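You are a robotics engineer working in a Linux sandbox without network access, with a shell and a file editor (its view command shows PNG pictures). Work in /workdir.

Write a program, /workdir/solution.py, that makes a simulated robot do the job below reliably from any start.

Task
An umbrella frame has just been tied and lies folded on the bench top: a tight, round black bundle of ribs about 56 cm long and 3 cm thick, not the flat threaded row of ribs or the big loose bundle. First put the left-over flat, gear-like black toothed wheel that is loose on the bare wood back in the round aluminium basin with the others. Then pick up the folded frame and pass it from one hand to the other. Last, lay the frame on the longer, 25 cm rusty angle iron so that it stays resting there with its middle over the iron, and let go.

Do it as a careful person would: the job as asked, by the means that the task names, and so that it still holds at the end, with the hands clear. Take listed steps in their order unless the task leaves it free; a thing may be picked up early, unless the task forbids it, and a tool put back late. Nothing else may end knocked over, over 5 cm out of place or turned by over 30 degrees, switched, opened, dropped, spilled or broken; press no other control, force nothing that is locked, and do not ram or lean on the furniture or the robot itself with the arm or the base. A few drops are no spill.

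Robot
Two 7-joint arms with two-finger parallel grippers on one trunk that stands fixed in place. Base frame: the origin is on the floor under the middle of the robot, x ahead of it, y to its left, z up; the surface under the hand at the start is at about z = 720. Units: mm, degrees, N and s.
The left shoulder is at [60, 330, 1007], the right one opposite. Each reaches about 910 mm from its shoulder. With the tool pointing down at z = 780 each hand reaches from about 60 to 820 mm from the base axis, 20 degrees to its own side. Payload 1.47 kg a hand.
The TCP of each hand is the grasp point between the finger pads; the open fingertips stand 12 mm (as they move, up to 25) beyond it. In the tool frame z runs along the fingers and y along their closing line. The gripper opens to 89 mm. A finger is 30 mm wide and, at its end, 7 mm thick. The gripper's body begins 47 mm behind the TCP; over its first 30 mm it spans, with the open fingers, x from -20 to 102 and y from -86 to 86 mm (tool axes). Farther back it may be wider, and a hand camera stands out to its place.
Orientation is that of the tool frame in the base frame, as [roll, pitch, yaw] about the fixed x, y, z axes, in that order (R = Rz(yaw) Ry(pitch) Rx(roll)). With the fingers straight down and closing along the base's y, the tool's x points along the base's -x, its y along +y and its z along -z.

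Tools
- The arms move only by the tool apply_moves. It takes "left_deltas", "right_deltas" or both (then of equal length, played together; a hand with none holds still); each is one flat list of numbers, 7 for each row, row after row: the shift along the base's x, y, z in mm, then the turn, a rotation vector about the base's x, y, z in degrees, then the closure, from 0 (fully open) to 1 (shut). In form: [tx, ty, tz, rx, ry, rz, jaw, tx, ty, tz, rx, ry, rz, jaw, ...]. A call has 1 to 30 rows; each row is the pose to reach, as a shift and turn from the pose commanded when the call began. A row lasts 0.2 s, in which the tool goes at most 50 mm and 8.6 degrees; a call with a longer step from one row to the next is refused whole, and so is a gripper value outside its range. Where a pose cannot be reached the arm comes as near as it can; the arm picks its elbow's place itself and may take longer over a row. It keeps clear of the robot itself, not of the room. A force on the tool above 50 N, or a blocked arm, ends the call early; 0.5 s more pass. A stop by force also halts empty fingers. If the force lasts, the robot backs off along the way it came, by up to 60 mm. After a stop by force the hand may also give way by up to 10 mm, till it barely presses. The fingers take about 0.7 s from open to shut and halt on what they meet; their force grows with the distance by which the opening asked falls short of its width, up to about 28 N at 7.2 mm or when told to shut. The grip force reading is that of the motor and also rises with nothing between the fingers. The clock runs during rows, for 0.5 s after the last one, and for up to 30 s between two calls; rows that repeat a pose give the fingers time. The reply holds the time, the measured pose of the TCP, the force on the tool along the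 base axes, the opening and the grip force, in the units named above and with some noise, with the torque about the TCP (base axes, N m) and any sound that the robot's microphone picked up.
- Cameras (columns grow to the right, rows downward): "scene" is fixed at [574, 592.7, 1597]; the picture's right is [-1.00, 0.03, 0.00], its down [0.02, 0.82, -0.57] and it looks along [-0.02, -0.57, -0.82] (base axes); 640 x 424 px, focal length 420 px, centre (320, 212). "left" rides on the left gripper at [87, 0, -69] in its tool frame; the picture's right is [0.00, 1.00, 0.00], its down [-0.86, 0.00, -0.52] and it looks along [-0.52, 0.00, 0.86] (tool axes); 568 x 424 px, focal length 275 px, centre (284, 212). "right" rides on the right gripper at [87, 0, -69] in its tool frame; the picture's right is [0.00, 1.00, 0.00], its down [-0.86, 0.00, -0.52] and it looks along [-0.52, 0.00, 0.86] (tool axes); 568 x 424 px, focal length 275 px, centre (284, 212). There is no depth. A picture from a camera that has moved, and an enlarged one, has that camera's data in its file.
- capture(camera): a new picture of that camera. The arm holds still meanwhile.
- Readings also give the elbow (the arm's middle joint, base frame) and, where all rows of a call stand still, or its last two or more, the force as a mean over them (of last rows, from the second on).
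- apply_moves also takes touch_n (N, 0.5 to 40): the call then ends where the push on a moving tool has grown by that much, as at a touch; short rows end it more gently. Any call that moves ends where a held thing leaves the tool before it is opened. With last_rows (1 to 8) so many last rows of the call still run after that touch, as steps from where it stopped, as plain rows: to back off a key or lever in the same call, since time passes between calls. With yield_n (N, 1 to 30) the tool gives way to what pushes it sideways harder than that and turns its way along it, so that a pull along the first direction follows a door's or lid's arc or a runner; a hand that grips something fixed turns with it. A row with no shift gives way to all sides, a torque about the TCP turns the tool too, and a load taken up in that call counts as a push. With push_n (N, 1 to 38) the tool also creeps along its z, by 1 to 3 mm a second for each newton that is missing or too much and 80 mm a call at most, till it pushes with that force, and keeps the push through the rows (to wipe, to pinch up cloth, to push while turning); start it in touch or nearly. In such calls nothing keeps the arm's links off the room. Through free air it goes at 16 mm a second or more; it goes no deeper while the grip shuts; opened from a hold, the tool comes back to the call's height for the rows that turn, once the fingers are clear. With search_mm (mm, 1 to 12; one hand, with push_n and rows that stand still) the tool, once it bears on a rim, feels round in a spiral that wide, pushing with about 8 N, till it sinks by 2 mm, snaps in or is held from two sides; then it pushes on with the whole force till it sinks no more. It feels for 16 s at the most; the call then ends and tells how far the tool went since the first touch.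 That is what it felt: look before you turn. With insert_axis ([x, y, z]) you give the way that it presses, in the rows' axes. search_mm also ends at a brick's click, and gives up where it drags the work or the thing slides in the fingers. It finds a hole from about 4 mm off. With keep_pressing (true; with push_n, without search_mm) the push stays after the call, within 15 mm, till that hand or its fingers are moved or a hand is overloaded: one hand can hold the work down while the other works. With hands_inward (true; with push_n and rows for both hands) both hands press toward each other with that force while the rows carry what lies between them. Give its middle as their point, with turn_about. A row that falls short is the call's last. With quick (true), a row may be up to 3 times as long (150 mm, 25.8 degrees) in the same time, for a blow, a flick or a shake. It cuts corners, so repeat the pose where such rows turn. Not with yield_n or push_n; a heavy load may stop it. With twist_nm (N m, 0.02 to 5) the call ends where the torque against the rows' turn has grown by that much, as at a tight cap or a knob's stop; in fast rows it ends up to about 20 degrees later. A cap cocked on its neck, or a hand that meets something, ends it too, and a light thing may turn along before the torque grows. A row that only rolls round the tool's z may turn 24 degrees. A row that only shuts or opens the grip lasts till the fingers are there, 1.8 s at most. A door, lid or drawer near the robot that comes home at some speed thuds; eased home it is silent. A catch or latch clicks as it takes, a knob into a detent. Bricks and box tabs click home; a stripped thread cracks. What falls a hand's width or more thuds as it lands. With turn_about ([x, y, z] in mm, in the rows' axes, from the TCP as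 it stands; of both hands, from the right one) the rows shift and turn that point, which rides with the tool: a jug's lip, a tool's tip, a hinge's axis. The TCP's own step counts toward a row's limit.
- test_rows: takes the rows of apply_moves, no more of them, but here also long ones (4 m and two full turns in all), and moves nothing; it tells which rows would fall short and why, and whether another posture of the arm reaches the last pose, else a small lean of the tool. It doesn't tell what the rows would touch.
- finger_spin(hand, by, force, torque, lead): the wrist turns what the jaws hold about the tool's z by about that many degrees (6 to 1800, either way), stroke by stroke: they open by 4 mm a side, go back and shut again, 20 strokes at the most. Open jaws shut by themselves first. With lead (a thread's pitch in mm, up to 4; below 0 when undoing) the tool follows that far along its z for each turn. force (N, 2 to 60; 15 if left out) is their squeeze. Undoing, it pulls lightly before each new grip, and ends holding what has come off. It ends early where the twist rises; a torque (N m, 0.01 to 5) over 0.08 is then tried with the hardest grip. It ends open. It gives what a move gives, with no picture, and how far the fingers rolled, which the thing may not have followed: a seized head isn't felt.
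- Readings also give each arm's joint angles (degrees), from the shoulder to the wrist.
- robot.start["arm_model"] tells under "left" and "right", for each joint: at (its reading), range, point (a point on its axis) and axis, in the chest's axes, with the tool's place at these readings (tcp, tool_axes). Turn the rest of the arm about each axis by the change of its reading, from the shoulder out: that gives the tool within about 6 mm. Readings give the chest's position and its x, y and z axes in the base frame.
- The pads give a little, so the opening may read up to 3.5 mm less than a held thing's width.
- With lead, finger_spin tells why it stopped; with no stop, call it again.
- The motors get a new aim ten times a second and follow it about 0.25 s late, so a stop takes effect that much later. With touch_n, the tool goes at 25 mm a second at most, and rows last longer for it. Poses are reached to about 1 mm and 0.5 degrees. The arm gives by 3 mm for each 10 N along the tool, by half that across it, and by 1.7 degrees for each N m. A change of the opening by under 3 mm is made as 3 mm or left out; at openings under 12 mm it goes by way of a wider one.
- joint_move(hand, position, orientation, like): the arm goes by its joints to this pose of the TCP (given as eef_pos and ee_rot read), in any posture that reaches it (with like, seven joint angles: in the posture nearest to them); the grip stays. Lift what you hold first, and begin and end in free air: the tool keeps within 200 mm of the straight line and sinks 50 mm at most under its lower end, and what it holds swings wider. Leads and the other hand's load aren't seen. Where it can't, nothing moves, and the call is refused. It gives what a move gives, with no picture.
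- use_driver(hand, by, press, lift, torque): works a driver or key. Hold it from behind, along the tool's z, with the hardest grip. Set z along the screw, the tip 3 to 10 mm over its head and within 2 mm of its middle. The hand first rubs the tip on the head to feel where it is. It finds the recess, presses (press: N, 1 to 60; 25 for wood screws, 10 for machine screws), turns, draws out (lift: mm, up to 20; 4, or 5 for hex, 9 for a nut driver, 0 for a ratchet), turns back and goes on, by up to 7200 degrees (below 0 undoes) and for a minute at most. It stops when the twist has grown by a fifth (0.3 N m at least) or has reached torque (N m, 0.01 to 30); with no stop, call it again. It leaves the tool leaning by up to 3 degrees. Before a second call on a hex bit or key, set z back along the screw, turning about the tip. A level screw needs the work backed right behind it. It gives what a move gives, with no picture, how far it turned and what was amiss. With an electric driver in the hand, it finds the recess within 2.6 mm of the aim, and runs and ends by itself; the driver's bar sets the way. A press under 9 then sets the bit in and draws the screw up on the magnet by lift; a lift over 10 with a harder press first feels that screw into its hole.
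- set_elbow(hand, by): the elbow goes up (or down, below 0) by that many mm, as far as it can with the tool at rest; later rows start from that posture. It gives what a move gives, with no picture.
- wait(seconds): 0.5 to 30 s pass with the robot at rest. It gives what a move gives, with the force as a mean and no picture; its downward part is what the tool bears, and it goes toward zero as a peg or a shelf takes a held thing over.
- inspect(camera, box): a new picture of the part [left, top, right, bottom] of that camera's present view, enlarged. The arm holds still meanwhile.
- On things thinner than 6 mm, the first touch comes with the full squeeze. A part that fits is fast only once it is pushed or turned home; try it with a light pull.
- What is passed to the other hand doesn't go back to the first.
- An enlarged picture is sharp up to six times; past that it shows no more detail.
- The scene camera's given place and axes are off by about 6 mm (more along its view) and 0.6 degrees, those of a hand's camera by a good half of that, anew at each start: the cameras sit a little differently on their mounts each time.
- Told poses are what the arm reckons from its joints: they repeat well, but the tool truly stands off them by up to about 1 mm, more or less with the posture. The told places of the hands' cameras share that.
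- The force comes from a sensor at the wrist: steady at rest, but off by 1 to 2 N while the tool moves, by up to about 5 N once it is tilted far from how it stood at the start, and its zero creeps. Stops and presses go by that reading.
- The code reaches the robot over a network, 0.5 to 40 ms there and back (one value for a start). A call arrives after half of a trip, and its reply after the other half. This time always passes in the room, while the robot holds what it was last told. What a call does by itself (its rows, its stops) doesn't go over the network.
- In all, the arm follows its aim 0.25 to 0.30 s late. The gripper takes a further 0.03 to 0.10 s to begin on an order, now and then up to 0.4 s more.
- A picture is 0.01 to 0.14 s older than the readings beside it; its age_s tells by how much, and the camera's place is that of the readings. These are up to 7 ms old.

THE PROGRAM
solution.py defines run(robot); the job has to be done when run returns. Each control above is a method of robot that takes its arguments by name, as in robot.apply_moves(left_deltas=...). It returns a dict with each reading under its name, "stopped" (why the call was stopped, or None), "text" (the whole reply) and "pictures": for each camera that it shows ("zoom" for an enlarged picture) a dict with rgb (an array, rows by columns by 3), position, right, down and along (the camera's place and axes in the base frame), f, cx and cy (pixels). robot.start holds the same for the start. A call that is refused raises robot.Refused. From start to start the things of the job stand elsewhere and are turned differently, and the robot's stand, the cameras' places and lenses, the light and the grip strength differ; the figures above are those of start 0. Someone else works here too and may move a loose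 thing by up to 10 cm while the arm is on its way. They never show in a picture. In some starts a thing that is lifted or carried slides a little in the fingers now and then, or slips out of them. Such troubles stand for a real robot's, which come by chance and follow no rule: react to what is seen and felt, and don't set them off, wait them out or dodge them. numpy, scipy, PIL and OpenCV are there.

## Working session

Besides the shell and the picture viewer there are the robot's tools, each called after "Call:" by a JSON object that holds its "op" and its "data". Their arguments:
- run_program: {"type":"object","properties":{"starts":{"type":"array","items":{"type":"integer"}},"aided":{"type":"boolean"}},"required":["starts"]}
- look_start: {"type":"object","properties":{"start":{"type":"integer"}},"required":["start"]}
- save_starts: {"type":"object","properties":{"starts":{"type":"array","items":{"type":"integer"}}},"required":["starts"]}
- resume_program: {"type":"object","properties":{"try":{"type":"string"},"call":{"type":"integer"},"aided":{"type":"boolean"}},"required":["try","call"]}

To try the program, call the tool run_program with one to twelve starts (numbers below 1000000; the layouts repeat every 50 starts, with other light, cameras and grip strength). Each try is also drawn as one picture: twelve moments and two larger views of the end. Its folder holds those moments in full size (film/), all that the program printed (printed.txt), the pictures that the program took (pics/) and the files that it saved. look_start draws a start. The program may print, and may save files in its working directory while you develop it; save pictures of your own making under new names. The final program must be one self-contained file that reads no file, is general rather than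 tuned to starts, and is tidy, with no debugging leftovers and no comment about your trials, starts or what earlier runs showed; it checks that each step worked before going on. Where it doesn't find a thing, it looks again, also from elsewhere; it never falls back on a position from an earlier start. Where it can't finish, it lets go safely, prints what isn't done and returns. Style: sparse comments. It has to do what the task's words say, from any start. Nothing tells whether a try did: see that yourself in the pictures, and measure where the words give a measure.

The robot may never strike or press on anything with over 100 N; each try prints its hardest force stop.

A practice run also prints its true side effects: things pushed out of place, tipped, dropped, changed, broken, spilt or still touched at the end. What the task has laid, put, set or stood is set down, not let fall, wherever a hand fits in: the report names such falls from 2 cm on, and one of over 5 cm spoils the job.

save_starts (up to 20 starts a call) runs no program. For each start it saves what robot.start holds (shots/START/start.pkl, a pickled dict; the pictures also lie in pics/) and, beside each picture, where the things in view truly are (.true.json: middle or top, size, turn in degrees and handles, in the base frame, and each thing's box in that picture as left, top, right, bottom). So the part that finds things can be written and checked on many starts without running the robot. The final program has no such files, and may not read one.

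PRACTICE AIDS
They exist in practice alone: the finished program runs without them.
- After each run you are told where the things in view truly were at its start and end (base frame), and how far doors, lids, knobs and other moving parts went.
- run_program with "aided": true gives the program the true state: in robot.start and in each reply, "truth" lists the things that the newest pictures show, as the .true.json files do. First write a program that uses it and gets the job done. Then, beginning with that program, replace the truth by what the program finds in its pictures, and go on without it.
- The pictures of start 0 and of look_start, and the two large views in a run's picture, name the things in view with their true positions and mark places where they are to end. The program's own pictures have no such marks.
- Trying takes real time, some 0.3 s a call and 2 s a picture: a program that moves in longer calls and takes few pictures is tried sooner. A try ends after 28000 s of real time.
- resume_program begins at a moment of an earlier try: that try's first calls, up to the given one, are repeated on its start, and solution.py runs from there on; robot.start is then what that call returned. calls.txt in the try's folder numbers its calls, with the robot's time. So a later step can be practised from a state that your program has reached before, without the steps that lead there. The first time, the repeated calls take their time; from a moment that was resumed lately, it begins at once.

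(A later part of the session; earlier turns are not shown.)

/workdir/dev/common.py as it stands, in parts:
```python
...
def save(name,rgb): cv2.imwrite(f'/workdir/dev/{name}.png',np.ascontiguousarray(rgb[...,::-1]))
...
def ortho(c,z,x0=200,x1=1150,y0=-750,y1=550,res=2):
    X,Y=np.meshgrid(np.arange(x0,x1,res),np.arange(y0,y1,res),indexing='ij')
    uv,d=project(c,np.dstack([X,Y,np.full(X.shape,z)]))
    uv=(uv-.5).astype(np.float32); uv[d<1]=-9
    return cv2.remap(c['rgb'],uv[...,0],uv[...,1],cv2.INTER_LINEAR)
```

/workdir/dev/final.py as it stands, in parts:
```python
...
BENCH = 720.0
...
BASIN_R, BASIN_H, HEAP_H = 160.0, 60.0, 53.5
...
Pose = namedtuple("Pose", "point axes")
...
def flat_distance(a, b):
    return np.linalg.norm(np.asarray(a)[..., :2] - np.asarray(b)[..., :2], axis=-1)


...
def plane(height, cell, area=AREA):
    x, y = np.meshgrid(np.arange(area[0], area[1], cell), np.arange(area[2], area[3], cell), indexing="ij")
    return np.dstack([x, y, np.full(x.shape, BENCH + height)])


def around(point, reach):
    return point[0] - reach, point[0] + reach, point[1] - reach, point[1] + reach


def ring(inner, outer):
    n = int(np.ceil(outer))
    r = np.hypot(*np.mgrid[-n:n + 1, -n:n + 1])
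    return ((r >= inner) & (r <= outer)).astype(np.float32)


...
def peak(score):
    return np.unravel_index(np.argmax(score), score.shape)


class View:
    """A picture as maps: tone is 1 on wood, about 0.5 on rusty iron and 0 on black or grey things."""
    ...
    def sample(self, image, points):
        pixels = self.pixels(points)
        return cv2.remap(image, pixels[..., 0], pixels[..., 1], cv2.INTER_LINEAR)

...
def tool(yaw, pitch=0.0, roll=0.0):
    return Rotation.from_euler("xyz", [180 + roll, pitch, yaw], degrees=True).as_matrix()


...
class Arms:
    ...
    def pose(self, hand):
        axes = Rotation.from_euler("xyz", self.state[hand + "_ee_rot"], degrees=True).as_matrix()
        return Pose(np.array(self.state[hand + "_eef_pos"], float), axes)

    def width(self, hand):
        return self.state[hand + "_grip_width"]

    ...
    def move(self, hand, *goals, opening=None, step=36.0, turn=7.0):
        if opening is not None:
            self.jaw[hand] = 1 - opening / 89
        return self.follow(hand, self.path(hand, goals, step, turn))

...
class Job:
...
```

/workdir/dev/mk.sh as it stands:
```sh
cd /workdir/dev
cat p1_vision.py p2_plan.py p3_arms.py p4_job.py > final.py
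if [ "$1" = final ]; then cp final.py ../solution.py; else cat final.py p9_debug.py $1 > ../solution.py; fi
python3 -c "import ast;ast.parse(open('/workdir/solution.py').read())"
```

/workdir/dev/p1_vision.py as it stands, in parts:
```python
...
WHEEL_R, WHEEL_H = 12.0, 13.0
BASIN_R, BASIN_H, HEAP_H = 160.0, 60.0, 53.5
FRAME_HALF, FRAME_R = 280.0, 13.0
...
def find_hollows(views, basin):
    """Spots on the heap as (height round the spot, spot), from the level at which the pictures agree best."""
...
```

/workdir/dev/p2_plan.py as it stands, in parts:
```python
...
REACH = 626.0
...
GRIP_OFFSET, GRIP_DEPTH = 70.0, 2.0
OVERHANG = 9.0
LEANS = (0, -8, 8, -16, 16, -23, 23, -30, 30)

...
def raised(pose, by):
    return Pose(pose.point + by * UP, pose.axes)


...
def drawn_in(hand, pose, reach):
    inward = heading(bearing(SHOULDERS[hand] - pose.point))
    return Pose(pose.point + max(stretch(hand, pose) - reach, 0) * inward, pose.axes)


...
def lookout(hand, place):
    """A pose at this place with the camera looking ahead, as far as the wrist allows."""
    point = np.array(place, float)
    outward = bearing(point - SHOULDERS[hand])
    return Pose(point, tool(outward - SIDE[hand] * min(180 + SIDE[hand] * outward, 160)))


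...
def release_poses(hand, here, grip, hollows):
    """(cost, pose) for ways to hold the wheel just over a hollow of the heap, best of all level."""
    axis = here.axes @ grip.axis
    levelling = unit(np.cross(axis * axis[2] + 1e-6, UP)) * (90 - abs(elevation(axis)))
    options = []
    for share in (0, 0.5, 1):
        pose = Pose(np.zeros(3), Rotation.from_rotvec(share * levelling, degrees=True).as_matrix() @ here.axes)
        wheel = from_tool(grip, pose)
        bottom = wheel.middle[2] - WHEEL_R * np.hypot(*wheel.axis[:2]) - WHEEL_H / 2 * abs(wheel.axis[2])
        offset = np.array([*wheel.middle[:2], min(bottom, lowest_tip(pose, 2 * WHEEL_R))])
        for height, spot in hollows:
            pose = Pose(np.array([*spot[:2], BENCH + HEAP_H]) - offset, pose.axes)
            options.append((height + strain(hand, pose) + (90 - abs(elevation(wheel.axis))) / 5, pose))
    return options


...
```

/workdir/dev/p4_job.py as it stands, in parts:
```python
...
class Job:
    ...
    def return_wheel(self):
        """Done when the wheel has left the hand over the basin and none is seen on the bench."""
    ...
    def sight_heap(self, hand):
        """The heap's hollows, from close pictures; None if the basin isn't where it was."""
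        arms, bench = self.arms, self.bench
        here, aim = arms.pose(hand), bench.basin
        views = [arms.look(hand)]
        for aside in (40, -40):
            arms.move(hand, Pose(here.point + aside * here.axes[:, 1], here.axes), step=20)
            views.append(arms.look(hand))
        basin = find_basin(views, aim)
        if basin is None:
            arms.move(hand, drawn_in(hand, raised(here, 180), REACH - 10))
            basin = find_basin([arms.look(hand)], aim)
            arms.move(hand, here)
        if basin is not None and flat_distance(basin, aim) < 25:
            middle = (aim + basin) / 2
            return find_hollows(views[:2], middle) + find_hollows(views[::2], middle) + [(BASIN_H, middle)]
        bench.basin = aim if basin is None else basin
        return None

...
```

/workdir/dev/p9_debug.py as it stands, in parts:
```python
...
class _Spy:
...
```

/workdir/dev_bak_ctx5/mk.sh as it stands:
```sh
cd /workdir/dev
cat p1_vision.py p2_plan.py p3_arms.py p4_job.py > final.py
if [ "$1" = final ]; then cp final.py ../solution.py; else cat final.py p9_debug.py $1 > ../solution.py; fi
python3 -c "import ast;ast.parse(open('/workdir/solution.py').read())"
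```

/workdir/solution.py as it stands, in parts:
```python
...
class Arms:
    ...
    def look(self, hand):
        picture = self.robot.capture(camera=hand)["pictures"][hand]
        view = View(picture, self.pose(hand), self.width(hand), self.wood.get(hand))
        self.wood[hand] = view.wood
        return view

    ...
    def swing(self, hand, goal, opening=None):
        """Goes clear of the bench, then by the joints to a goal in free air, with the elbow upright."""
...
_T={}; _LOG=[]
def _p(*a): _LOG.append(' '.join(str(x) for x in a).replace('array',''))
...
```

Call:
{"op": "resume_program", "data": {"try": "034_start212", "call": 23, "aided": true}}

```text
start 212: the program ran to its end; ended at 45 s after 21 calls; force stops 0; side effects: none; picture: runs/035_start212/film.png
truly, at the start (base frame, mm): fallen notch middle [592.0, -71.0, 726.0], turned -102.0 degrees; aluminium basin middle [600.0, 248.0, 750.0], turned -90.0 degrees; folded umbrella frame middle [440.0, -170.0, 733.0], turned -90.0 degrees; angle iron rest middle [758.0, -141.0, 734.0], turned -99.0 degrees; threaded umbrella rib middle [337.0, 172.0, 722.0], turned 95.0 degrees; threaded umbrella rib middle [332.0, 171.0, 722.0], turned 95.0 degrees; threaded umbrella rib middle [327.0, 171.0, 722.0], turned 95.0 degrees; threaded umbrella rib middle [322.0, 171.0, 722.0], turned 95.0 degrees; threaded umbrella rib middle [318.0, 170.0, 722.0], turned 95.0 degrees; threaded umbrella rib middle [313.0, 170.0, 722.0], turned 95.0 degrees; threaded umbrella rib middle [308.0, 169.0, 722.0], turned 95.0 degrees; threaded umbrella rib middle [303.0, 169.0, 722.0], turned 95.0 degrees; yellow long-shanked nippers middle [425.0, 326.0, 725.0], turned -107.0 degrees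; handle of the yellow long-shanked nippers middle [395.0, 331.0, 725.0], turned to 15.0 degrees (shut 0.0, open 15.0); stretcher middle [325.0, 315.0, 724.0], turned to -0.0 degrees (shut 0.0, open 165.0); stretcher middle [320.0, 315.0, 724.0], turned to -0.0 degrees (shut 0.0, open 165.0)
truly, at the end (base frame, mm): fallen notch middle [536.0, 229.0, 777.0], turned -121.0 degrees; aluminium basin middle [600.0, 248.0, 750.0], turned -90.0 degrees; folded umbrella frame middle [440.0, -170.0, 733.0], turned -90.0 degrees; angle iron rest middle [758.0, -141.0, 734.0], turned -99.0 degrees; yellow long-shanked nippers middle [425.0, 326.0, 725.0], turned -107.0 degrees; handle of the yellow long-shanked nippers middle [395.0, 331.0, 725.0], turned to 15.0 degrees (shut 0.0, open 15.0); threaded umbrella rib middle [337.0, 172.0, 722.0], turned 95.0 degrees; threaded umbrella rib middle [332.0, 171.0, 722.0], turned 95.0 degrees; threaded umbrella rib middle [327.0, 171.0, 722.0], turned 95.0 degrees; threaded umbrella rib middle [322.0, 171.0, 722.0], turned 95.0 degrees; threaded umbrella rib middle [318.0, 170.0, 722.0], turned 95.0 degrees; threaded umbrella rib middle [313.0, 170.0, 722.0], turned 95.0 degrees; threaded umbrella rib middle [308.0, 169.0, 722.0], turned 95.0 degrees; threaded umbrella rib middle [303.0, 169.0, 722.0], turned 95.0 degrees; stretcher middle [325.0, 315.0, 724.0], turned to -0.0 degrees (shut 0.0, open 165.0); stretcher middle [320.0, 315.0, 724.0], turned to -0.0 degrees (shut 0.0, open 165.0)
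truly, parts that move: handle of the yellow long-shanked nippers turns from 0 (shut) to 15 (open) degrees: 15 at the start, 15 to 15 on the way, 15 at the end; stretcher turns from 0 (shut) to 165 (open) degrees: -0 at the start, -0 to -0 on the way, -0 at the end; stretcher turns from 0 (shut) to 165 (open) degrees: -0 at the start, -0 to -0 on the way, -0 at the end; stretcher turns from 0 (shut) to 165 (open) degrees: -0 at the start, -0 to -0 on the way, -0 at the end; stretcher turns from 0 (shut) to 165 (open) degrees: -0 at the start, -0 to -0 on the way, -0 at the end; stretcher turns from 0 (shut) to 165 (open) degrees: -0 at the start, -0 to -0 on the way, -0 at the end
above [529.3 232.7 820.1] 23.5 [0.0, 0.4, 0.0] ([532.0, 233.0, 798.0], 0, [792.0, 805.0])
True
down [529.4 231.8 800.2] 23.5 [0.1, 0.1, 0.3] ([532.0, 232.0, 778.0], 0, [772.0, 785.0])
open [529.6 232.6 800.1] 33.6 [0.1, 0.1, 0.2] ([536.0, 229.0, 778.0], 47, [761.0, 794.0])
rise [529.6 232.6 807.2] 33.6 [0.1, -0.2, 0.2] ([536.0, 229.0, 778.0], 47, [761.0, 794.0])
rise [529.3 232.4 815. ] 49.6 [0.0, 0.3, -0.1] ([536.0, 229.0, 778.0], 47, [761.0, 794.0])
rise [529.5 232.6 850.6] 88.8 [0.0, 0.0, -0.2] ([536.0, 229.0, 778.0], 47, [761.0, 794.0])
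after [570.8 239.5 850. ] 88.8 [0.2, -0.2, 0.0] ([536.0, 229.0, 778.0], 47, [761.0, 794.0])
after [568.9 280.3 851. ] 88.8 [-0.2, -0.3, 0.0] ([536.0, 229.0, 778.0], 46, [761.0, 794.0])
after [570.3 199.2 849.4] 88.8 [0.1, 0.2, 0.0] ([536.0, 229.0, 777.0], 46, [761.0, 794.0])
```

```bash
cd /workdir/dev && cat > tdist.py <<'EOF'
import glob,json,re,sys,numpy as np,cv2
from PIL import Image,ImageDraw
def load(f):
    j=json.load(open(f)); im=np.array(Image.open(f[:-4]+'png').convert('L')).astype(np.float32)
    return j,im
def rect(j,im,c,z=772,R=150,cell=1.5):
    g=np.arange(-R,R,cell); X,Y=np.meshgrid(g+c[0],g+c[1],indexing='ij')
    P=np.dstack([X,Y,np.full(X.shape,z)])-j['position']
    L=P@np.array([j['right'],j['down'],j['along']]).T
    u=(j['cx']+j['f']*L[...,0]/L[...,2]).astype(np.float32); v=(j['cy']+j['f']*L[...,1]/L[...,2]).astype(np.float32)
    return cv2.remap(np.log(im+6),u,v,cv2.INTER_LINEAR)
tiles=[]
for pat in sys.argv[1:]:
  for d in sorted(glob.glob(f'../runs/{pat}_start*'),key=lambda p:int(p.split('start')[1])):
    log=open(d+'/log.txt').read()
    m=re.search(r'basin \[\s*([\d.]+)\s+([\d.]+)',log); c=np.round(np.array([float(m[1]),float(m[2])-48])/50)*50+[0,48]
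    fs=[f for f in sorted(glob.glob(d+'/pics/*_left.json')) if abs(json.load(open(f))['position'][2]-1119)<4 and abs(json.load(open(f))['position'][1]-160)<40]
    if len(fs)<2: print(d,'few'); continue
    A,B=(rect(*load(f),c) for f in (fs[0],fs[-1]))
    A,B=(x-cv2.GaussianBlur(x,(0,0),8) for x in (A,B))
    g=np.arange(-150,150,1.5); r=np.hypot(*np.meshgrid(g,g))
    W=np.eye(2,3,dtype=np.float32)
    try: _,W=cv2.findTransformECC(A,B,W,cv2.MOTION_AFFINE,(3,60,1e-5),(r<125).astype(np.uint8),3)
    except Exception as e: pass
    B=cv2.warpAffine(B,W,B.shape[::-1],flags=cv2.INTER_LINEAR|cv2.WARP_INVERSE_MAP)
    bl=lambda x,s=2.5:cv2.GaussianBlur(x,(0,0),s)
    A,B=bl(A,0.7),bl(B,0.7)
    D=bl((A-B)**2)/(bl(A*A+B*B,10)+1e-4)*(r<135)
    area=(D>0.35).sum()*2.25
    print(d[8:],'area %.0f'%area,log.splitlines()[-1].split('wheel')[-1])
    t=Image.fromarray(np.clip(D*255,0,255).astype(np.uint8)[20:-20,20:-20]); ImageDraw.Draw(t).text((2,2),d[8:],fill=255); tiles.append(np.array(t))
while len(tiles)%7: tiles.append(tiles[0]*0)
Image.fromarray(np.vstack([np.hstack(tiles[i:i+7]) for i in range(0,len(tiles),7)])).save('dist.png')
EOF
python3 tdist.py 025 026 029 031 034
```

```text
025_start11 area 1688  r 100 z 776
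025_start12 area 1469  r 72 z 779
025_start20 area 2664  r 59 z 780
025_start21 area 2601  r 81 z 774
025_start23 area 1575  r 76 z 777
025_start24 area 1220  r 82 z 781
025_start26 area 2556  r 85 z 775
025_start58 area 2707  r 95 z 775
026_start27 area 189  r 106 z 776
026_start28 area 1906  r 90 z 775
026_start29 area 2390  r 95 z 778
026_start64 area 3442  r 94 z 779
026_start70 area 2104  r 76 z 780
026_start73 area 900  r 78 z 777
029_start101 area 740  r 80 z 775
029_start104 area 2882  r 67 z 776
029_start109 area 1404  r 92 z 779
029_start113 area 2754  r 74 z 777
029_start123 area 450  r 82 z 780
031_start153 area 988  r 80 z 780
031_start158 area 4455  r 93 z 775
031_start164 area 2439  r 73 z 781
031_start169 area 21753  r 134 z 782
031_start172 area 718  r 77 z 780
031_start177 area 326  r 78 z 775
034_start200 area 1609  r 83 z 780
034_start202 area 860  r 72 z 777
034_start206 area 2344  r 76 z 780
034_start210 area 2702  r 62 z 778
034_start212 area 1699  r 72 z 769
034_start216 area 1616  r 75 z 779
034_start219 area 585  r 84 z 777
034_start225 area 2284  r 92 z 776
```

View /workdir/dev/dist.png

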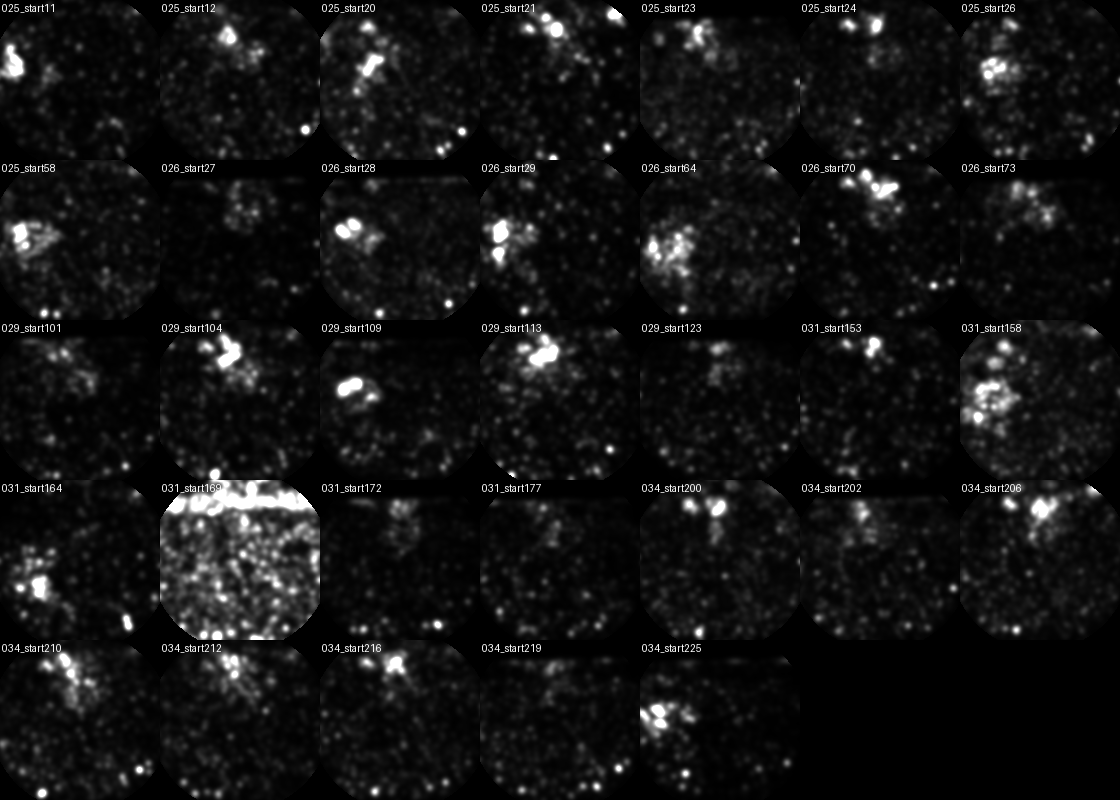

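```bash
cd /workdir/dev && cat > trel.py <<'EOF'
import pickle,json,sys,numpy as np,cv2
from PIL import Image,ImageDraw
exec(open('final.py').read())
pics=pickle.load(open('../runs/035_start212/rel.pkl','rb'))
def ld(n):
    j=json.load(open(f'../runs/034_start212/pics/{n}_left.json')); j['rgb']=np.array(Image.open(f'../runs/034_start212/pics/{n}_left.png').convert('RGB')); return j
P=[ld('023')]+[p[0] for p in pics[:4]]+[pics[6][0]]
T=[]
for k,j in enumerate(P):
    pts=plane(51,0.35,(460,600,165,305))
    L=(pts-j['position'])@np.array([j['right'],j['down'],j['along']]).T
    u=(j['cx']+j['f']*L[...,0]/L[...,2]).astype(np.float32); v=(j['cy']+j['f']*L[...,1]/L[...,2]).astype(np.float32)
    im=cv2.remap(j['rgb'],u,v,cv2.INTER_CUBIC).astype(np.float32)
    im=np.clip((im/np.median(im[im>0]))**0.8*90,0,255).astype(np.uint8)
    t=Image.fromarray(im); ImageDraw.Draw(t).text((3,3),['before','above','down','open','rise','after'][k],fill=(255,255,0)); T.append(np.array(t))
Image.fromarray(np.vstack([np.hstack(T[:3]),np.hstack(T[3:])])).save('rel.png')
EOF
python3 trel.py
```

```text
(no output)
```

View /workdir/dev/rel.png

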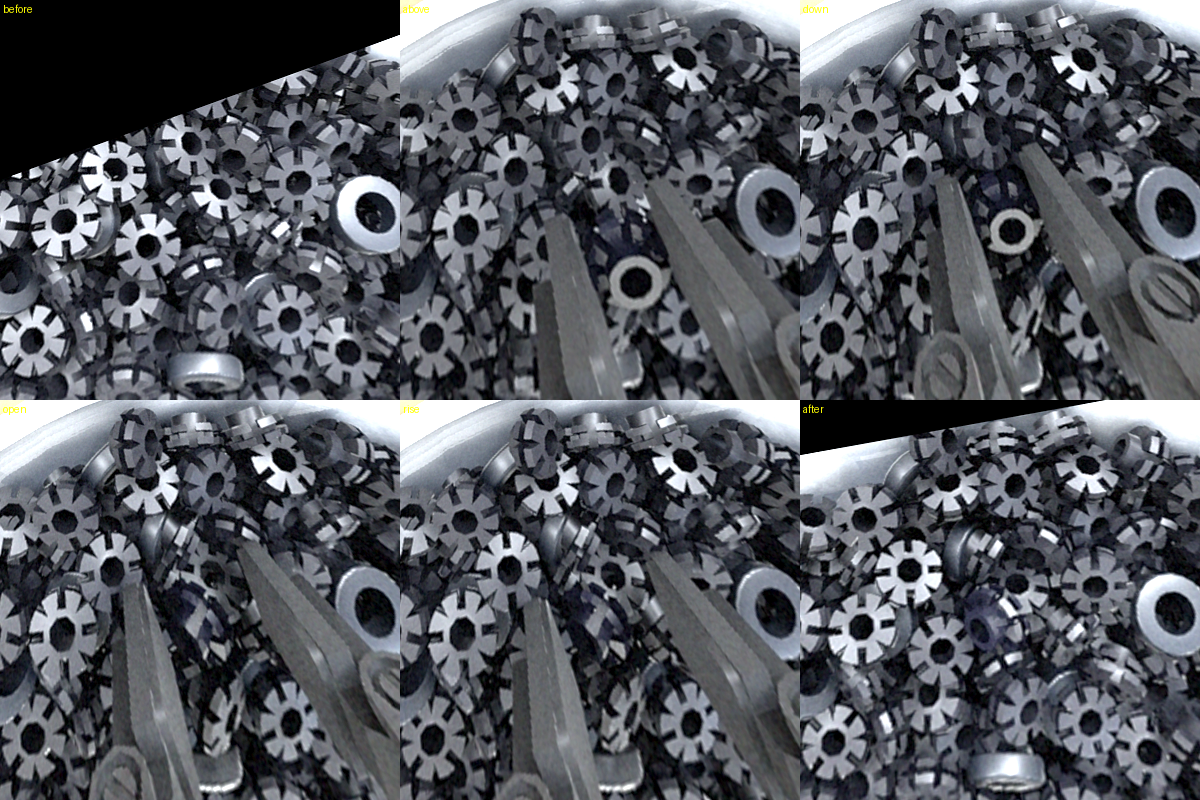

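```bash
cd /workdir/dev && cat > e_after.py <<'EOF'


def run(robot):
    import pickle
    global _S
    _S = robot = _Spy(robot)
    arms = Job(robot).arms
    pics = []
    for dx, dy in ((550, 0), (550, 35), (550, -35), (590, -35), (590, 0), (590, 35)):
        arms.move("left", Pose(np.array([dx, 240 + dy, 850.0]), tool(-175))); robot.wait(seconds=0.5)
        r = robot.capture(camera="left")
        pics.append((r["pictures"]["left"], tuple(arms.pose("left")), arms.width("left")))
    print([(t["centre"], t["tilt"], t["foot_top_z"]) for t in r["truth"] if t["name"] == "fallen notch"])
    pickle.dump(pics, open("rel.pkl", "wb"))
EOF
sh mk.sh e_after.py
```

```text
(no output)
```

Call:
{"op": "resume_program", "data": {"try": "034_start212", "call": 29, "aided": true}}

```text
start 212: the program ran to its end; ended at 51 s after 18 calls; force stops 0; side effects: something was spilt; picture: runs/036_start212/film.png
truly, at the start (base frame, mm): fallen notch middle [592.0, -71.0, 726.0], turned -102.0 degrees; aluminium basin middle [600.0, 248.0, 750.0], turned -90.0 degrees; folded umbrella frame middle [440.0, -170.0, 733.0], turned -90.0 degrees; angle iron rest middle [758.0, -141.0, 734.0], turned -99.0 degrees; threaded umbrella rib middle [337.0, 172.0, 722.0], turned 95.0 degrees; threaded umbrella rib middle [332.0, 171.0, 722.0], turned 95.0 degrees; threaded umbrella rib middle [327.0, 171.0, 722.0], turned 95.0 degrees; threaded umbrella rib middle [322.0, 171.0, 722.0], turned 95.0 degrees; threaded umbrella rib middle [318.0, 170.0, 722.0], turned 95.0 degrees; threaded umbrella rib middle [313.0, 170.0, 722.0], turned 95.0 degrees; threaded umbrella rib middle [308.0, 169.0, 722.0], turned 95.0 degrees; threaded umbrella rib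 middle [303.0, 169.0, 722.0], turned 95.0 degrees; yellow long-shanked nippers middle [425.0, 326.0, 725.0], turned -107.0 degrees; handle of the yellow long-shanked nippers middle [395.0, 331.0, 725.0], turned to 15.0 degrees (shut 0.0, open 15.0); stretcher middle [325.0, 315.0, 724.0], turned to -0.0 degrees (shut 0.0, open 165.0); stretcher middle [320.0, 315.0, 724.0], turned to -0.0 degrees (shut 0.0, open 165.0)
truly, at the end (base frame, mm): fallen notch middle [529.0, 237.0, 769.0], turned 147.0 degrees; aluminium basin middle [600.0, 248.0, 750.0], turned -90.0 degrees; folded umbrella frame middle [440.0, -170.0, 733.0], turned -90.0 degrees; angle iron rest middle [758.0, -141.0, 734.0], turned -99.0 degrees; yellow long-shanked nippers middle [425.0, 326.0, 725.0], turned -107.0 degrees; handle of the yellow long-shanked nippers middle [395.0, 331.0, 725.0], turned to 15.0 degrees (shut 0.0, open 15.0); notch in the heap middle [680.0, 497.0, 726.0], turned -90.0 degrees; clear rivet box middle [424.0, 464.0, 732.0], turned -98.0 degrees; grey-green phone middle [755.0, 484.0, 738.0], turned -79.0 degrees; stretcher middle [325.0, 315.0, 724.0], turned to -0.0 degrees (shut 0.0, open 165.0); stretcher middle [320.0, 315.0, 724.0], turned to -0.0 degrees (shut 0.0, open 165.0); threaded umbrella rib middle [337.0, 172.0, 722.0], turned 95.0 degrees; stretcher middle [315.0, 315.0, 724.0], turned to -0.0 degrees (shut 0.0, open 165.0); threaded umbrella rib middle [332.0, 171.0, 722.0], turned 95.0 degrees; stretcher middle [310.0, 314.0, 724.0], turned to -0.0 degrees (shut 0.0, open 165.0); threaded umbrella rib middle [327.0, 171.0, 722.0], turned 95.0 degrees
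truly, parts that move: handle of the yellow long-shanked nippers turns from 0 (shut) to 15 (open) degrees: 15 at the start, 15 to 15 on the way, 15 at the end; stretcher turns from 0 (shut) to 165 (open) degrees: -0 at the start, -0 to -0 on the way, -0 at the end; stretcher turns from 0 (shut) to 165 (open) degrees: -0 at the start, -0 to -0 on the way, -0 at the end; stretcher turns from 0 (shut) to 165 (open) degrees: -0 at the start, -0 to -0 on the way, -0 at the end; stretcher turns from 0 (shut) to 165 (open) degrees: -0 at the start, -0 to -0 on the way, -0 at the end; stretcher turns from 0 (shut) to 165 (open) degrees: -0 at the start, -0 to -0 on the way, -0 at the end
[([529.0, 237.0, 769.0], 172, [760.0, 778.0])]
```

```bash
cd /workdir/dev && cat > tafter.py <<'EOF'
import pickle,sys,numpy as np,cv2
exec(open('final.py').read())
from PIL import Image
pics=pickle.load(open('../runs/036_start212/rel.pkl','rb'))
tb=np.array([600,248,750.])
views=[View(p,Pose(*ps),w,(0.5,0.2,120.)) for p,ps,w in pics]
cell=0.7; levels=np.arange(15,85,1.0)
ims=[np.log(v.light) for v in views]
blur=lambda m,s=3:cv2.GaussianBlur(m,(0,0),s)
sc=[];ortho=[]
for l in levels:
    pts=plane(l,cell,around(tb,165))
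    W=np.array([(v.sample(v.clear,pts)>0.99)*(flat_distance(pts,v.position)<1.0*(v.position[2]-BENCH-55)) for v in views]).astype(np.float32)
    P=np.array([v.sample(im,pts) for v,im in zip(views,ims)])
    D=np.array([p-blur(p,4) for p in P]); D=D/np.sqrt(np.array([blur(d*d,3) for d in D])+2e-3)
    n=W.sum(0); S=(D*W).sum(0); Q=(D*D*W).sum(0)
    sc.append(blur((S*S-Q)/np.maximum(n*(n-1),1),2.5)); ortho.append((np.exp(P)*W).sum(0)/np.maximum(n,1))
k=np.array(sc).argmax(0); rel=levels[k]; o=np.take_along_axis(np.array(ortho),k[None],0)[0]
z=np.load('heap172.npz')
out=[]
for rel_,o_ in ((z['rel'],z['o']),(rel,o)):
    c=cv2.applyColorMap(np.clip((rel_-35)/40*255,0,255).astype(np.uint8),cv2.COLORMAP_TURBO)[...,::-1]
    g=np.dstack([np.clip((o_/np.median(o_[150:250,150:300]))**0.7*110,0,255).astype(np.uint8)]*3)
    out.append(np.hstack([g,c])[:270])
print(np.median(rel[120:250,100:350]), np.percentile(cv2.medianBlur(rel.astype(np.float32),5)[70:220,150:300],[50,90,97,99,99.7]))
Image.fromarray(np.vstack(out)).resize((1416,810)).save('heap.png')
EOF
python3 tafter.py
```

```text
50.0 [49. 55. 59. 66. 66.]
```

View /workdir/dev/heap.png

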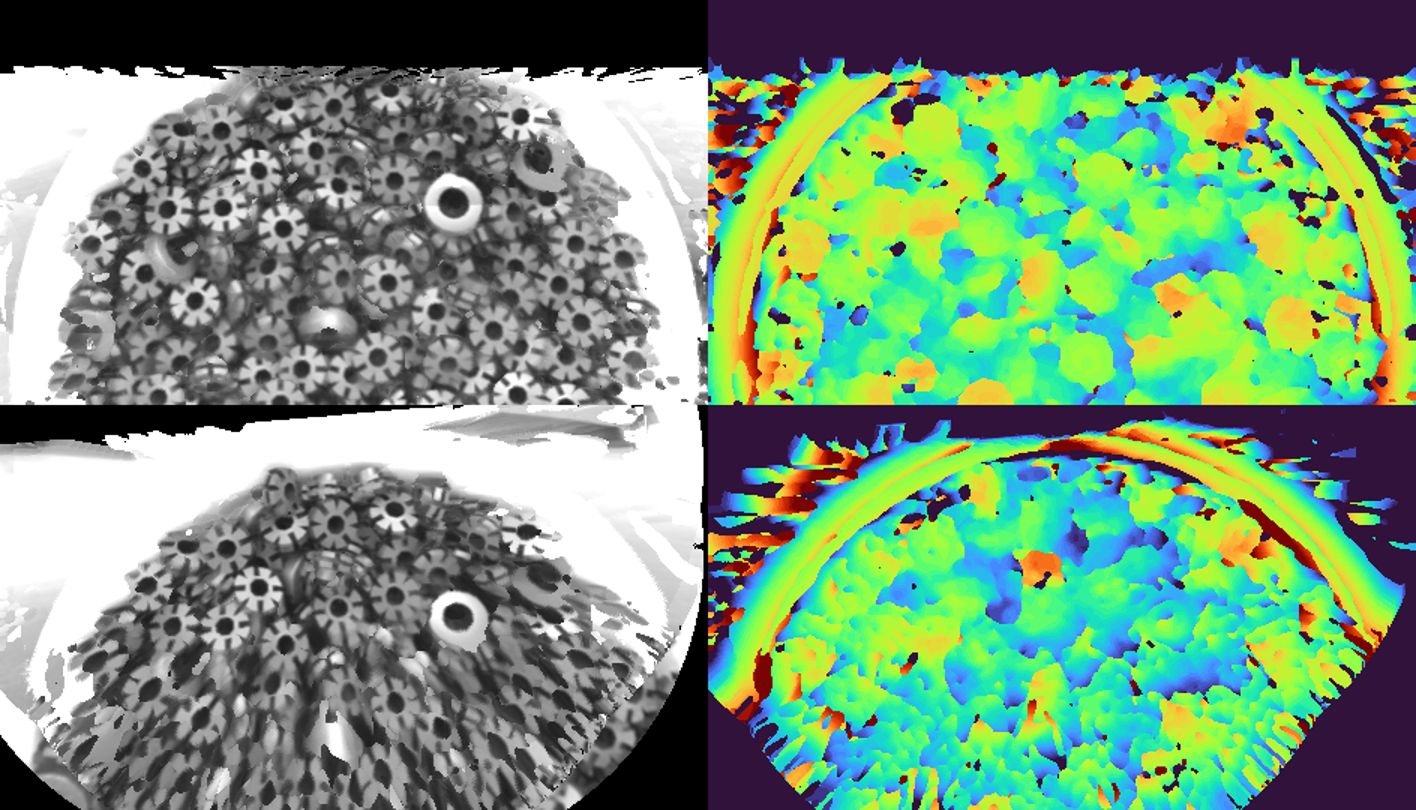

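```bash
cd /workdir/dev && python3 - <<'EOF'
import pickle,numpy as np,cv2
from PIL import Image,ImageDraw
pics=pickle.load(open('../runs/036_start212/rel.pkl','rb'))
T=[]
for j,_,_ in pics:
    c=np.array([520,243,775.]); L=(c-j['position'])@np.array([j['right'],j['down'],j['along']]).T
    u,v=int(j['cx']+j['f']*L[0]/L[2]),int(j['cy']+j['f']*L[1]/L[2])
    im=np.pad(j['rgb'],((100,100),(100,100),(0,0)))[v+100-70:v+100+70,u+100-70:u+100+70].astype(np.float32)
    im=np.clip((im/np.median(im[im>0]))**0.8*90,0,255).astype(np.uint8)
    T.append(cv2.resize(im,None,fx=3,fy=3,interpolation=cv2.INTER_CUBIC))
Image.fromarray(np.vstack([np.hstack(T[:3]),np.hstack(T[3:])])).save('rel.png')
EOF
```

```text
(no output)
```

View /workdir/dev/rel.png

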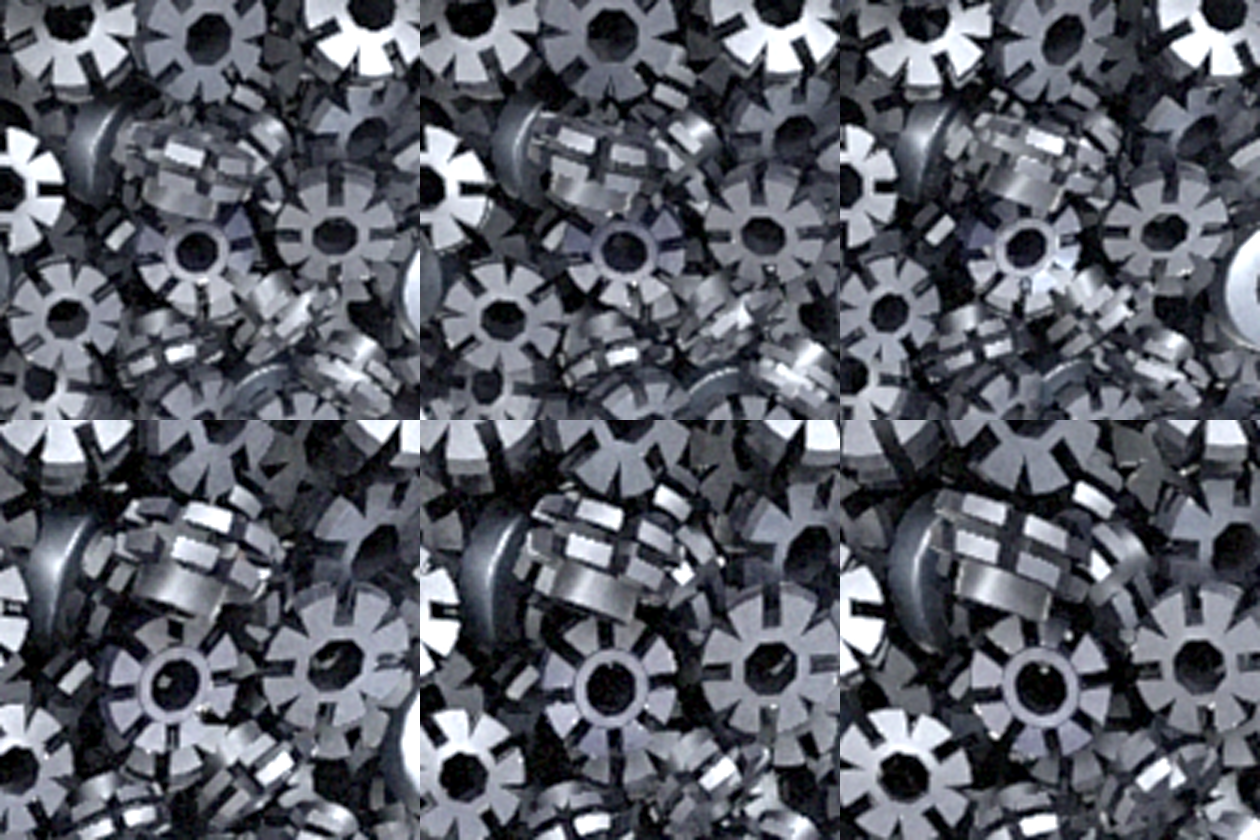

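```bash
cd /workdir/dev && python3 - <<'EOF'
import pickle,numpy as np
pics=pickle.load(open('../runs/036_start212/rel.pkl','rb'))
def ray(k,px,py):
    j=pics[k][0]; A=np.array([j['right'],j['down'],j['along']])
    c=np.array([520,243,775.]); L=(c-j['position'])@A.T
    u,v=int(j['cx']+j['f']*L[0]/L[2]),int(j['cy']+j['f']*L[1]/L[2])
    uu=u-70+(px-420*(k%3))/3; vv=v-70+(py-420*(k//3))/3
    d=np.array([(uu-j['cx'])/j['f'],(vv-j['cy'])/j['f'],1])@A
    return np.array(j['position']),d/np.linalg.norm(d)
def tri(obs):
    M=np.zeros((3,3));b=np.zeros(3)
    for o in obs:
        p,d=ray(*o); Q=np.eye(3)-np.outer(d,d); M+=Q;b+=Q@p
    return np.linalg.solve(M,b).round(1)
print('hub',tri([(0,198,252),(1,622,252),(2,1027,247),(3,178,685),(4,611,684),(5,1040,686)]))
print('tooth',tri([(0,190,160),(1,579,142),(3,195,553),(4,588,550),(5,980,543)]))
print('tooth2',tri([(1,626,157),(4,637,562),(5,1040,565)]))
print('flat right',tri([(0,336,236),(1,757,236),(2,1162,230),(3,335,664),(4,770,662),(5,1198,665)]))
print('flat left',tri([(0,66,318),(1,505,317),(2,888,310),(3,12,772),(4,478,772),(5,903,776)]))
EOF
```

```text
hub [528.8 240.7 772.9]
tooth [508.2 235.6 781.5]
tooth2 [510.4 242.  774.8]
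flat right [523.3 266.4 772.4]
flat left [546.7 216.1 769.8]
```

```bash
cd /workdir/dev
cat > theap3.py <<'EOF'
import pickle,numpy as np,cv2,glob,json
from scipy import ndimage as ni
exec(open('final.py').read())
def relief_of(views,basin,cell=1.5,sig=2.5):
    blur=lambda m:cv2.GaussianBlur(m,(0,0),sig)
    levels=np.arange(30,75,1.5); images,agreement,seen=[np.log(v.light) for v in views],[],True
    for level in levels:
        points=plane(level,cell,around(basin,135))
        seen=seen&np.all([v.sample(v.clear,points)>0.99 for v in views],axis=0)
        detail=np.array([p-blur(p) for p in map(View.sample,views,images,[points]*len(views))])
        agreement.append(blur(detail.mean(axis=0)**2)/(blur((detail**2).mean(axis=0))+1e-5))
    relief=cv2.medianBlur(levels[np.argmax(agreement,axis=0)].astype(np.float32),5)
    relief+=52-np.median(relief[seen&(flat_distance(points,basin)<120)]); relief[~seen]=120
    return relief,points
def m_old(rel,cell=1.5):
    discs=[ring(0,r/cell) for r in (12,24)]
    return np.mean([cv2.dilate(rel,d.astype(np.uint8))+cv2.filter2D(rel,-1,d/d.sum()) for d in discs],axis=0)/2
def m_new(rel,cell=1.5):
    h=[ni.percentile_filter(rel,90,footprint=ring(0,r/cell)>0) for r in (12,18)]
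    return cv2.GaussianBlur(np.mean(h,axis=0),(0,0),2)
def m_soft(rel,cell=1.5):
    return 3*np.log(cv2.GaussianBlur(np.exp((rel.clip(0,66)-52)/3),(0,0),9/cell))+52
for s in (169,172):
    b,pics,truth,wood=pickle.load(open(f'../runs/033_start{s}/heap.pkl','rb'))
    tb=np.array([t for t in truth if t['name']=='aluminium basin'][0]['centre'])
    views=[View(p,Pose(*ps),w,wood) for p,ps,w in pics]
    for idx in ((2,1),(1,2,3),(7,8),(6,7,8)):
        rel,pts=relief_of([views[i] for i in idx],tb)
        for m in (m_old,m_new,m_soft):
            h=np.where(flat_distance(pts,tb)<102,m(rel),99); o=''
            for _ in range(4):
                at=peak(-h); o+='  (%.0f,%.0f) %.1f'%(*(pts[at]-tb)[:2],h[at]); h[flat_distance(pts,pts[at])<28]=99
            print(s,idx,m.__name__,o)
EOF
python3 theap3.py
```

```text
169 (2, 1) m_old   (-70,-9) 50.1  (-90,40) 50.2  (-34,64) 50.8  (-90,12) 51.0
169 (2, 1) m_new   (-36,68) 50.4  (-64,-9) 50.5  (-88,42) 51.0  (-94,14) 51.3
169 (2, 1) m_soft   (-68,-4) 48.8  (-40,63) 49.9  (-86,39) 50.2  (9,-12) 50.7
169 (1, 2, 3) m_old   (-75,-4) 51.2  (-33,62) 51.5  (-88,40) 51.6  (-60,48) 53.2
169 (1, 2, 3) m_new   (-36,64) 51.7  (-69,-4) 52.0  (-87,44) 52.0  (-18,-54) 52.4
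169 (1, 2, 3) m_soft   (-70,-3) 50.0  (-39,64) 50.7  (-82,42) 50.9  (-80,-30) 51.9
169 (7, 8) m_old   (32,10) 50.8  (-2,-98) 51.0  (-3,14) 51.2  (-8,-64) 51.6
169 (7, 8) m_new   (3,-96) 51.0  (-15,-52) 51.6  (9,-9) 51.9  (-9,33) 51.9
169 (7, 8) m_soft   (30,12) 50.0  (8,-6) 50.2  (0,-93) 50.2  (-8,-57) 50.4
169 (6, 7, 8) m_old   (30,3) 51.2  (2,12) 51.4  (-14,-50) 52.0  (3,-16) 52.3
169 (6, 7, 8) m_new   (14,-57) 51.3  (-15,-54) 51.7  (4,-14) 51.7  (30,-2) 51.9
169 (6, 7, 8) m_soft   (8,-8) 50.1  (30,10) 50.5  (9,-56) 50.5  (-3,24) 50.8
172 (2, 1) m_old   (-78,-2) 51.4  (-45,60) 51.7  (-87,-28) 52.7  (0,-9) 52.8
172 (2, 1) m_new   (-48,66) 51.2  (-82,-6) 51.8  (32,-6) 52.6  (-27,-60) 52.8
172 (2, 1) m_soft   (-81,-6) 50.0  (-51,62) 50.8  (-2,-14) 51.7  (-94,38) 51.9
172 (1, 2, 3) m_old   (-100,3) 51.1  (-46,62) 51.2  (-72,-18) 51.5  (-93,40) 51.7
172 (1, 2, 3) m_new   (-48,72) 51.1  (-92,44) 51.8  (-84,-6) 51.8  (-33,34) 52.7
172 (1, 2, 3) m_soft   (-84,-6) 49.8  (-51,62) 50.1  (-93,40) 50.5  (-42,34) 51.9
172 (7, 8) m_old   (18,12) 50.6  (-12,12) 50.7  (-24,-54) 50.9  (-10,-100) 51.2
172 (7, 8) m_new   (-8,-99) 51.2  (45,-16) 51.3  (-26,-56) 51.3  (-6,-12) 51.3
172 (7, 8) m_soft   (18,6) 49.5  (-20,-58) 49.5  (-6,-9) 49.7  (-10,-98) 50.0
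172 (6, 7, 8) m_old   (21,9) 51.2  (-14,12) 51.6  (20,54) 52.3  (-26,-52) 52.4
172 (6, 7, 8) m_new   (-6,-14) 51.7  (0,-60) 51.8  (-24,32) 52.6  (-27,-52) 52.6
172 (6, 7, 8) m_soft   (-4,-9) 50.4  (16,20) 50.4  (-15,22) 50.8  (-4,-57) 51.0
```

```bash
cd /workdir/dev && sed -i 's/BASIN_R, BASIN_H, HEAP_H = 160.0, 60.0, 53.5/BASIN_R, BASIN_H, HEAP_H = 160.0, 60.0, 52.0/' p1_vision.py && python3 - <<'EOF'
def sub(fn, old, new):
    s=open(fn).read()
    assert s.count(old)==1,(fn,old,s.count(old))
    open(fn,'w').write(s.replace(old,new))
sub('p2_plan.py','''OVERHANG = 9.0
''','''OVERHANG, HEAP_GAP = 9.0, 5.0
''')
sub('p2_plan.py','''np.array([*spot[:2], BENCH + HEAP_H]) - offset''','''np.array([*spot[:2], BENCH + HEAP_H + HEAP_GAP]) - offset''')
sub('p4_job.py','''        here, aim = arms.pose(hand), bench.basin
        views = [arms.look(hand)]
        for aside in (40, -40):
''','''        here, aim, views = raised(arms.pose(hand), 20), bench.basin, []
        for aside in (40, 0, -40):
''')
sub('p4_job.py','''find_hollows(views[:2], middle) + find_hollows(views[::2], middle)''','''find_hollows(views[:2], middle) + find_hollows(views[1:], middle)''')
sub('p4_job.py','''drawn_in(hand, raised(here, 180), REACH - 10)''','''drawn_in(hand, raised(here, 160), REACH - 10)''')
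EOF
cat > e_wheel.py <<'EOF'


def _only_wheel(self):
    global _J
    self.return_wheel()
    self.arms.swing("right", lookout("right", (420, -340, 1100)))
    self.arms.move("left", lookout("left", (700, 200, 1000)))
    self.arms.look("left")
    w = _T.get("fallen notch")
    _p("WHEEL", w["centre"], w["tilt"]); print("WHEEL", w["centre"], w["tilt"])
    self.arms.move("left", Pose(np.array([600, 200, 1000.]), tool(-170, 40)))
    self.arms.move("right", Pose(np.array([500, -340, 1100.]), tool(170, 60)))
Job.run = _only_wheel
EOF
sh mk.sh; grep -n "HEAP_H" ../solution.py
```

```text
12:BASIN_R, BASIN_H, HEAP_H = 160.0, 60.0, 52.0
229:    relief += HEAP_H - np.median(relief[seen])
600:        spot = np.array([*bench.basin[:2], BENCH + HEAP_H]) + off_centre * inward
619:            pose = Pose(np.array([*spot[:2], BENCH + HEAP_H + HEAP_GAP]) - offset, pose.axes)
```

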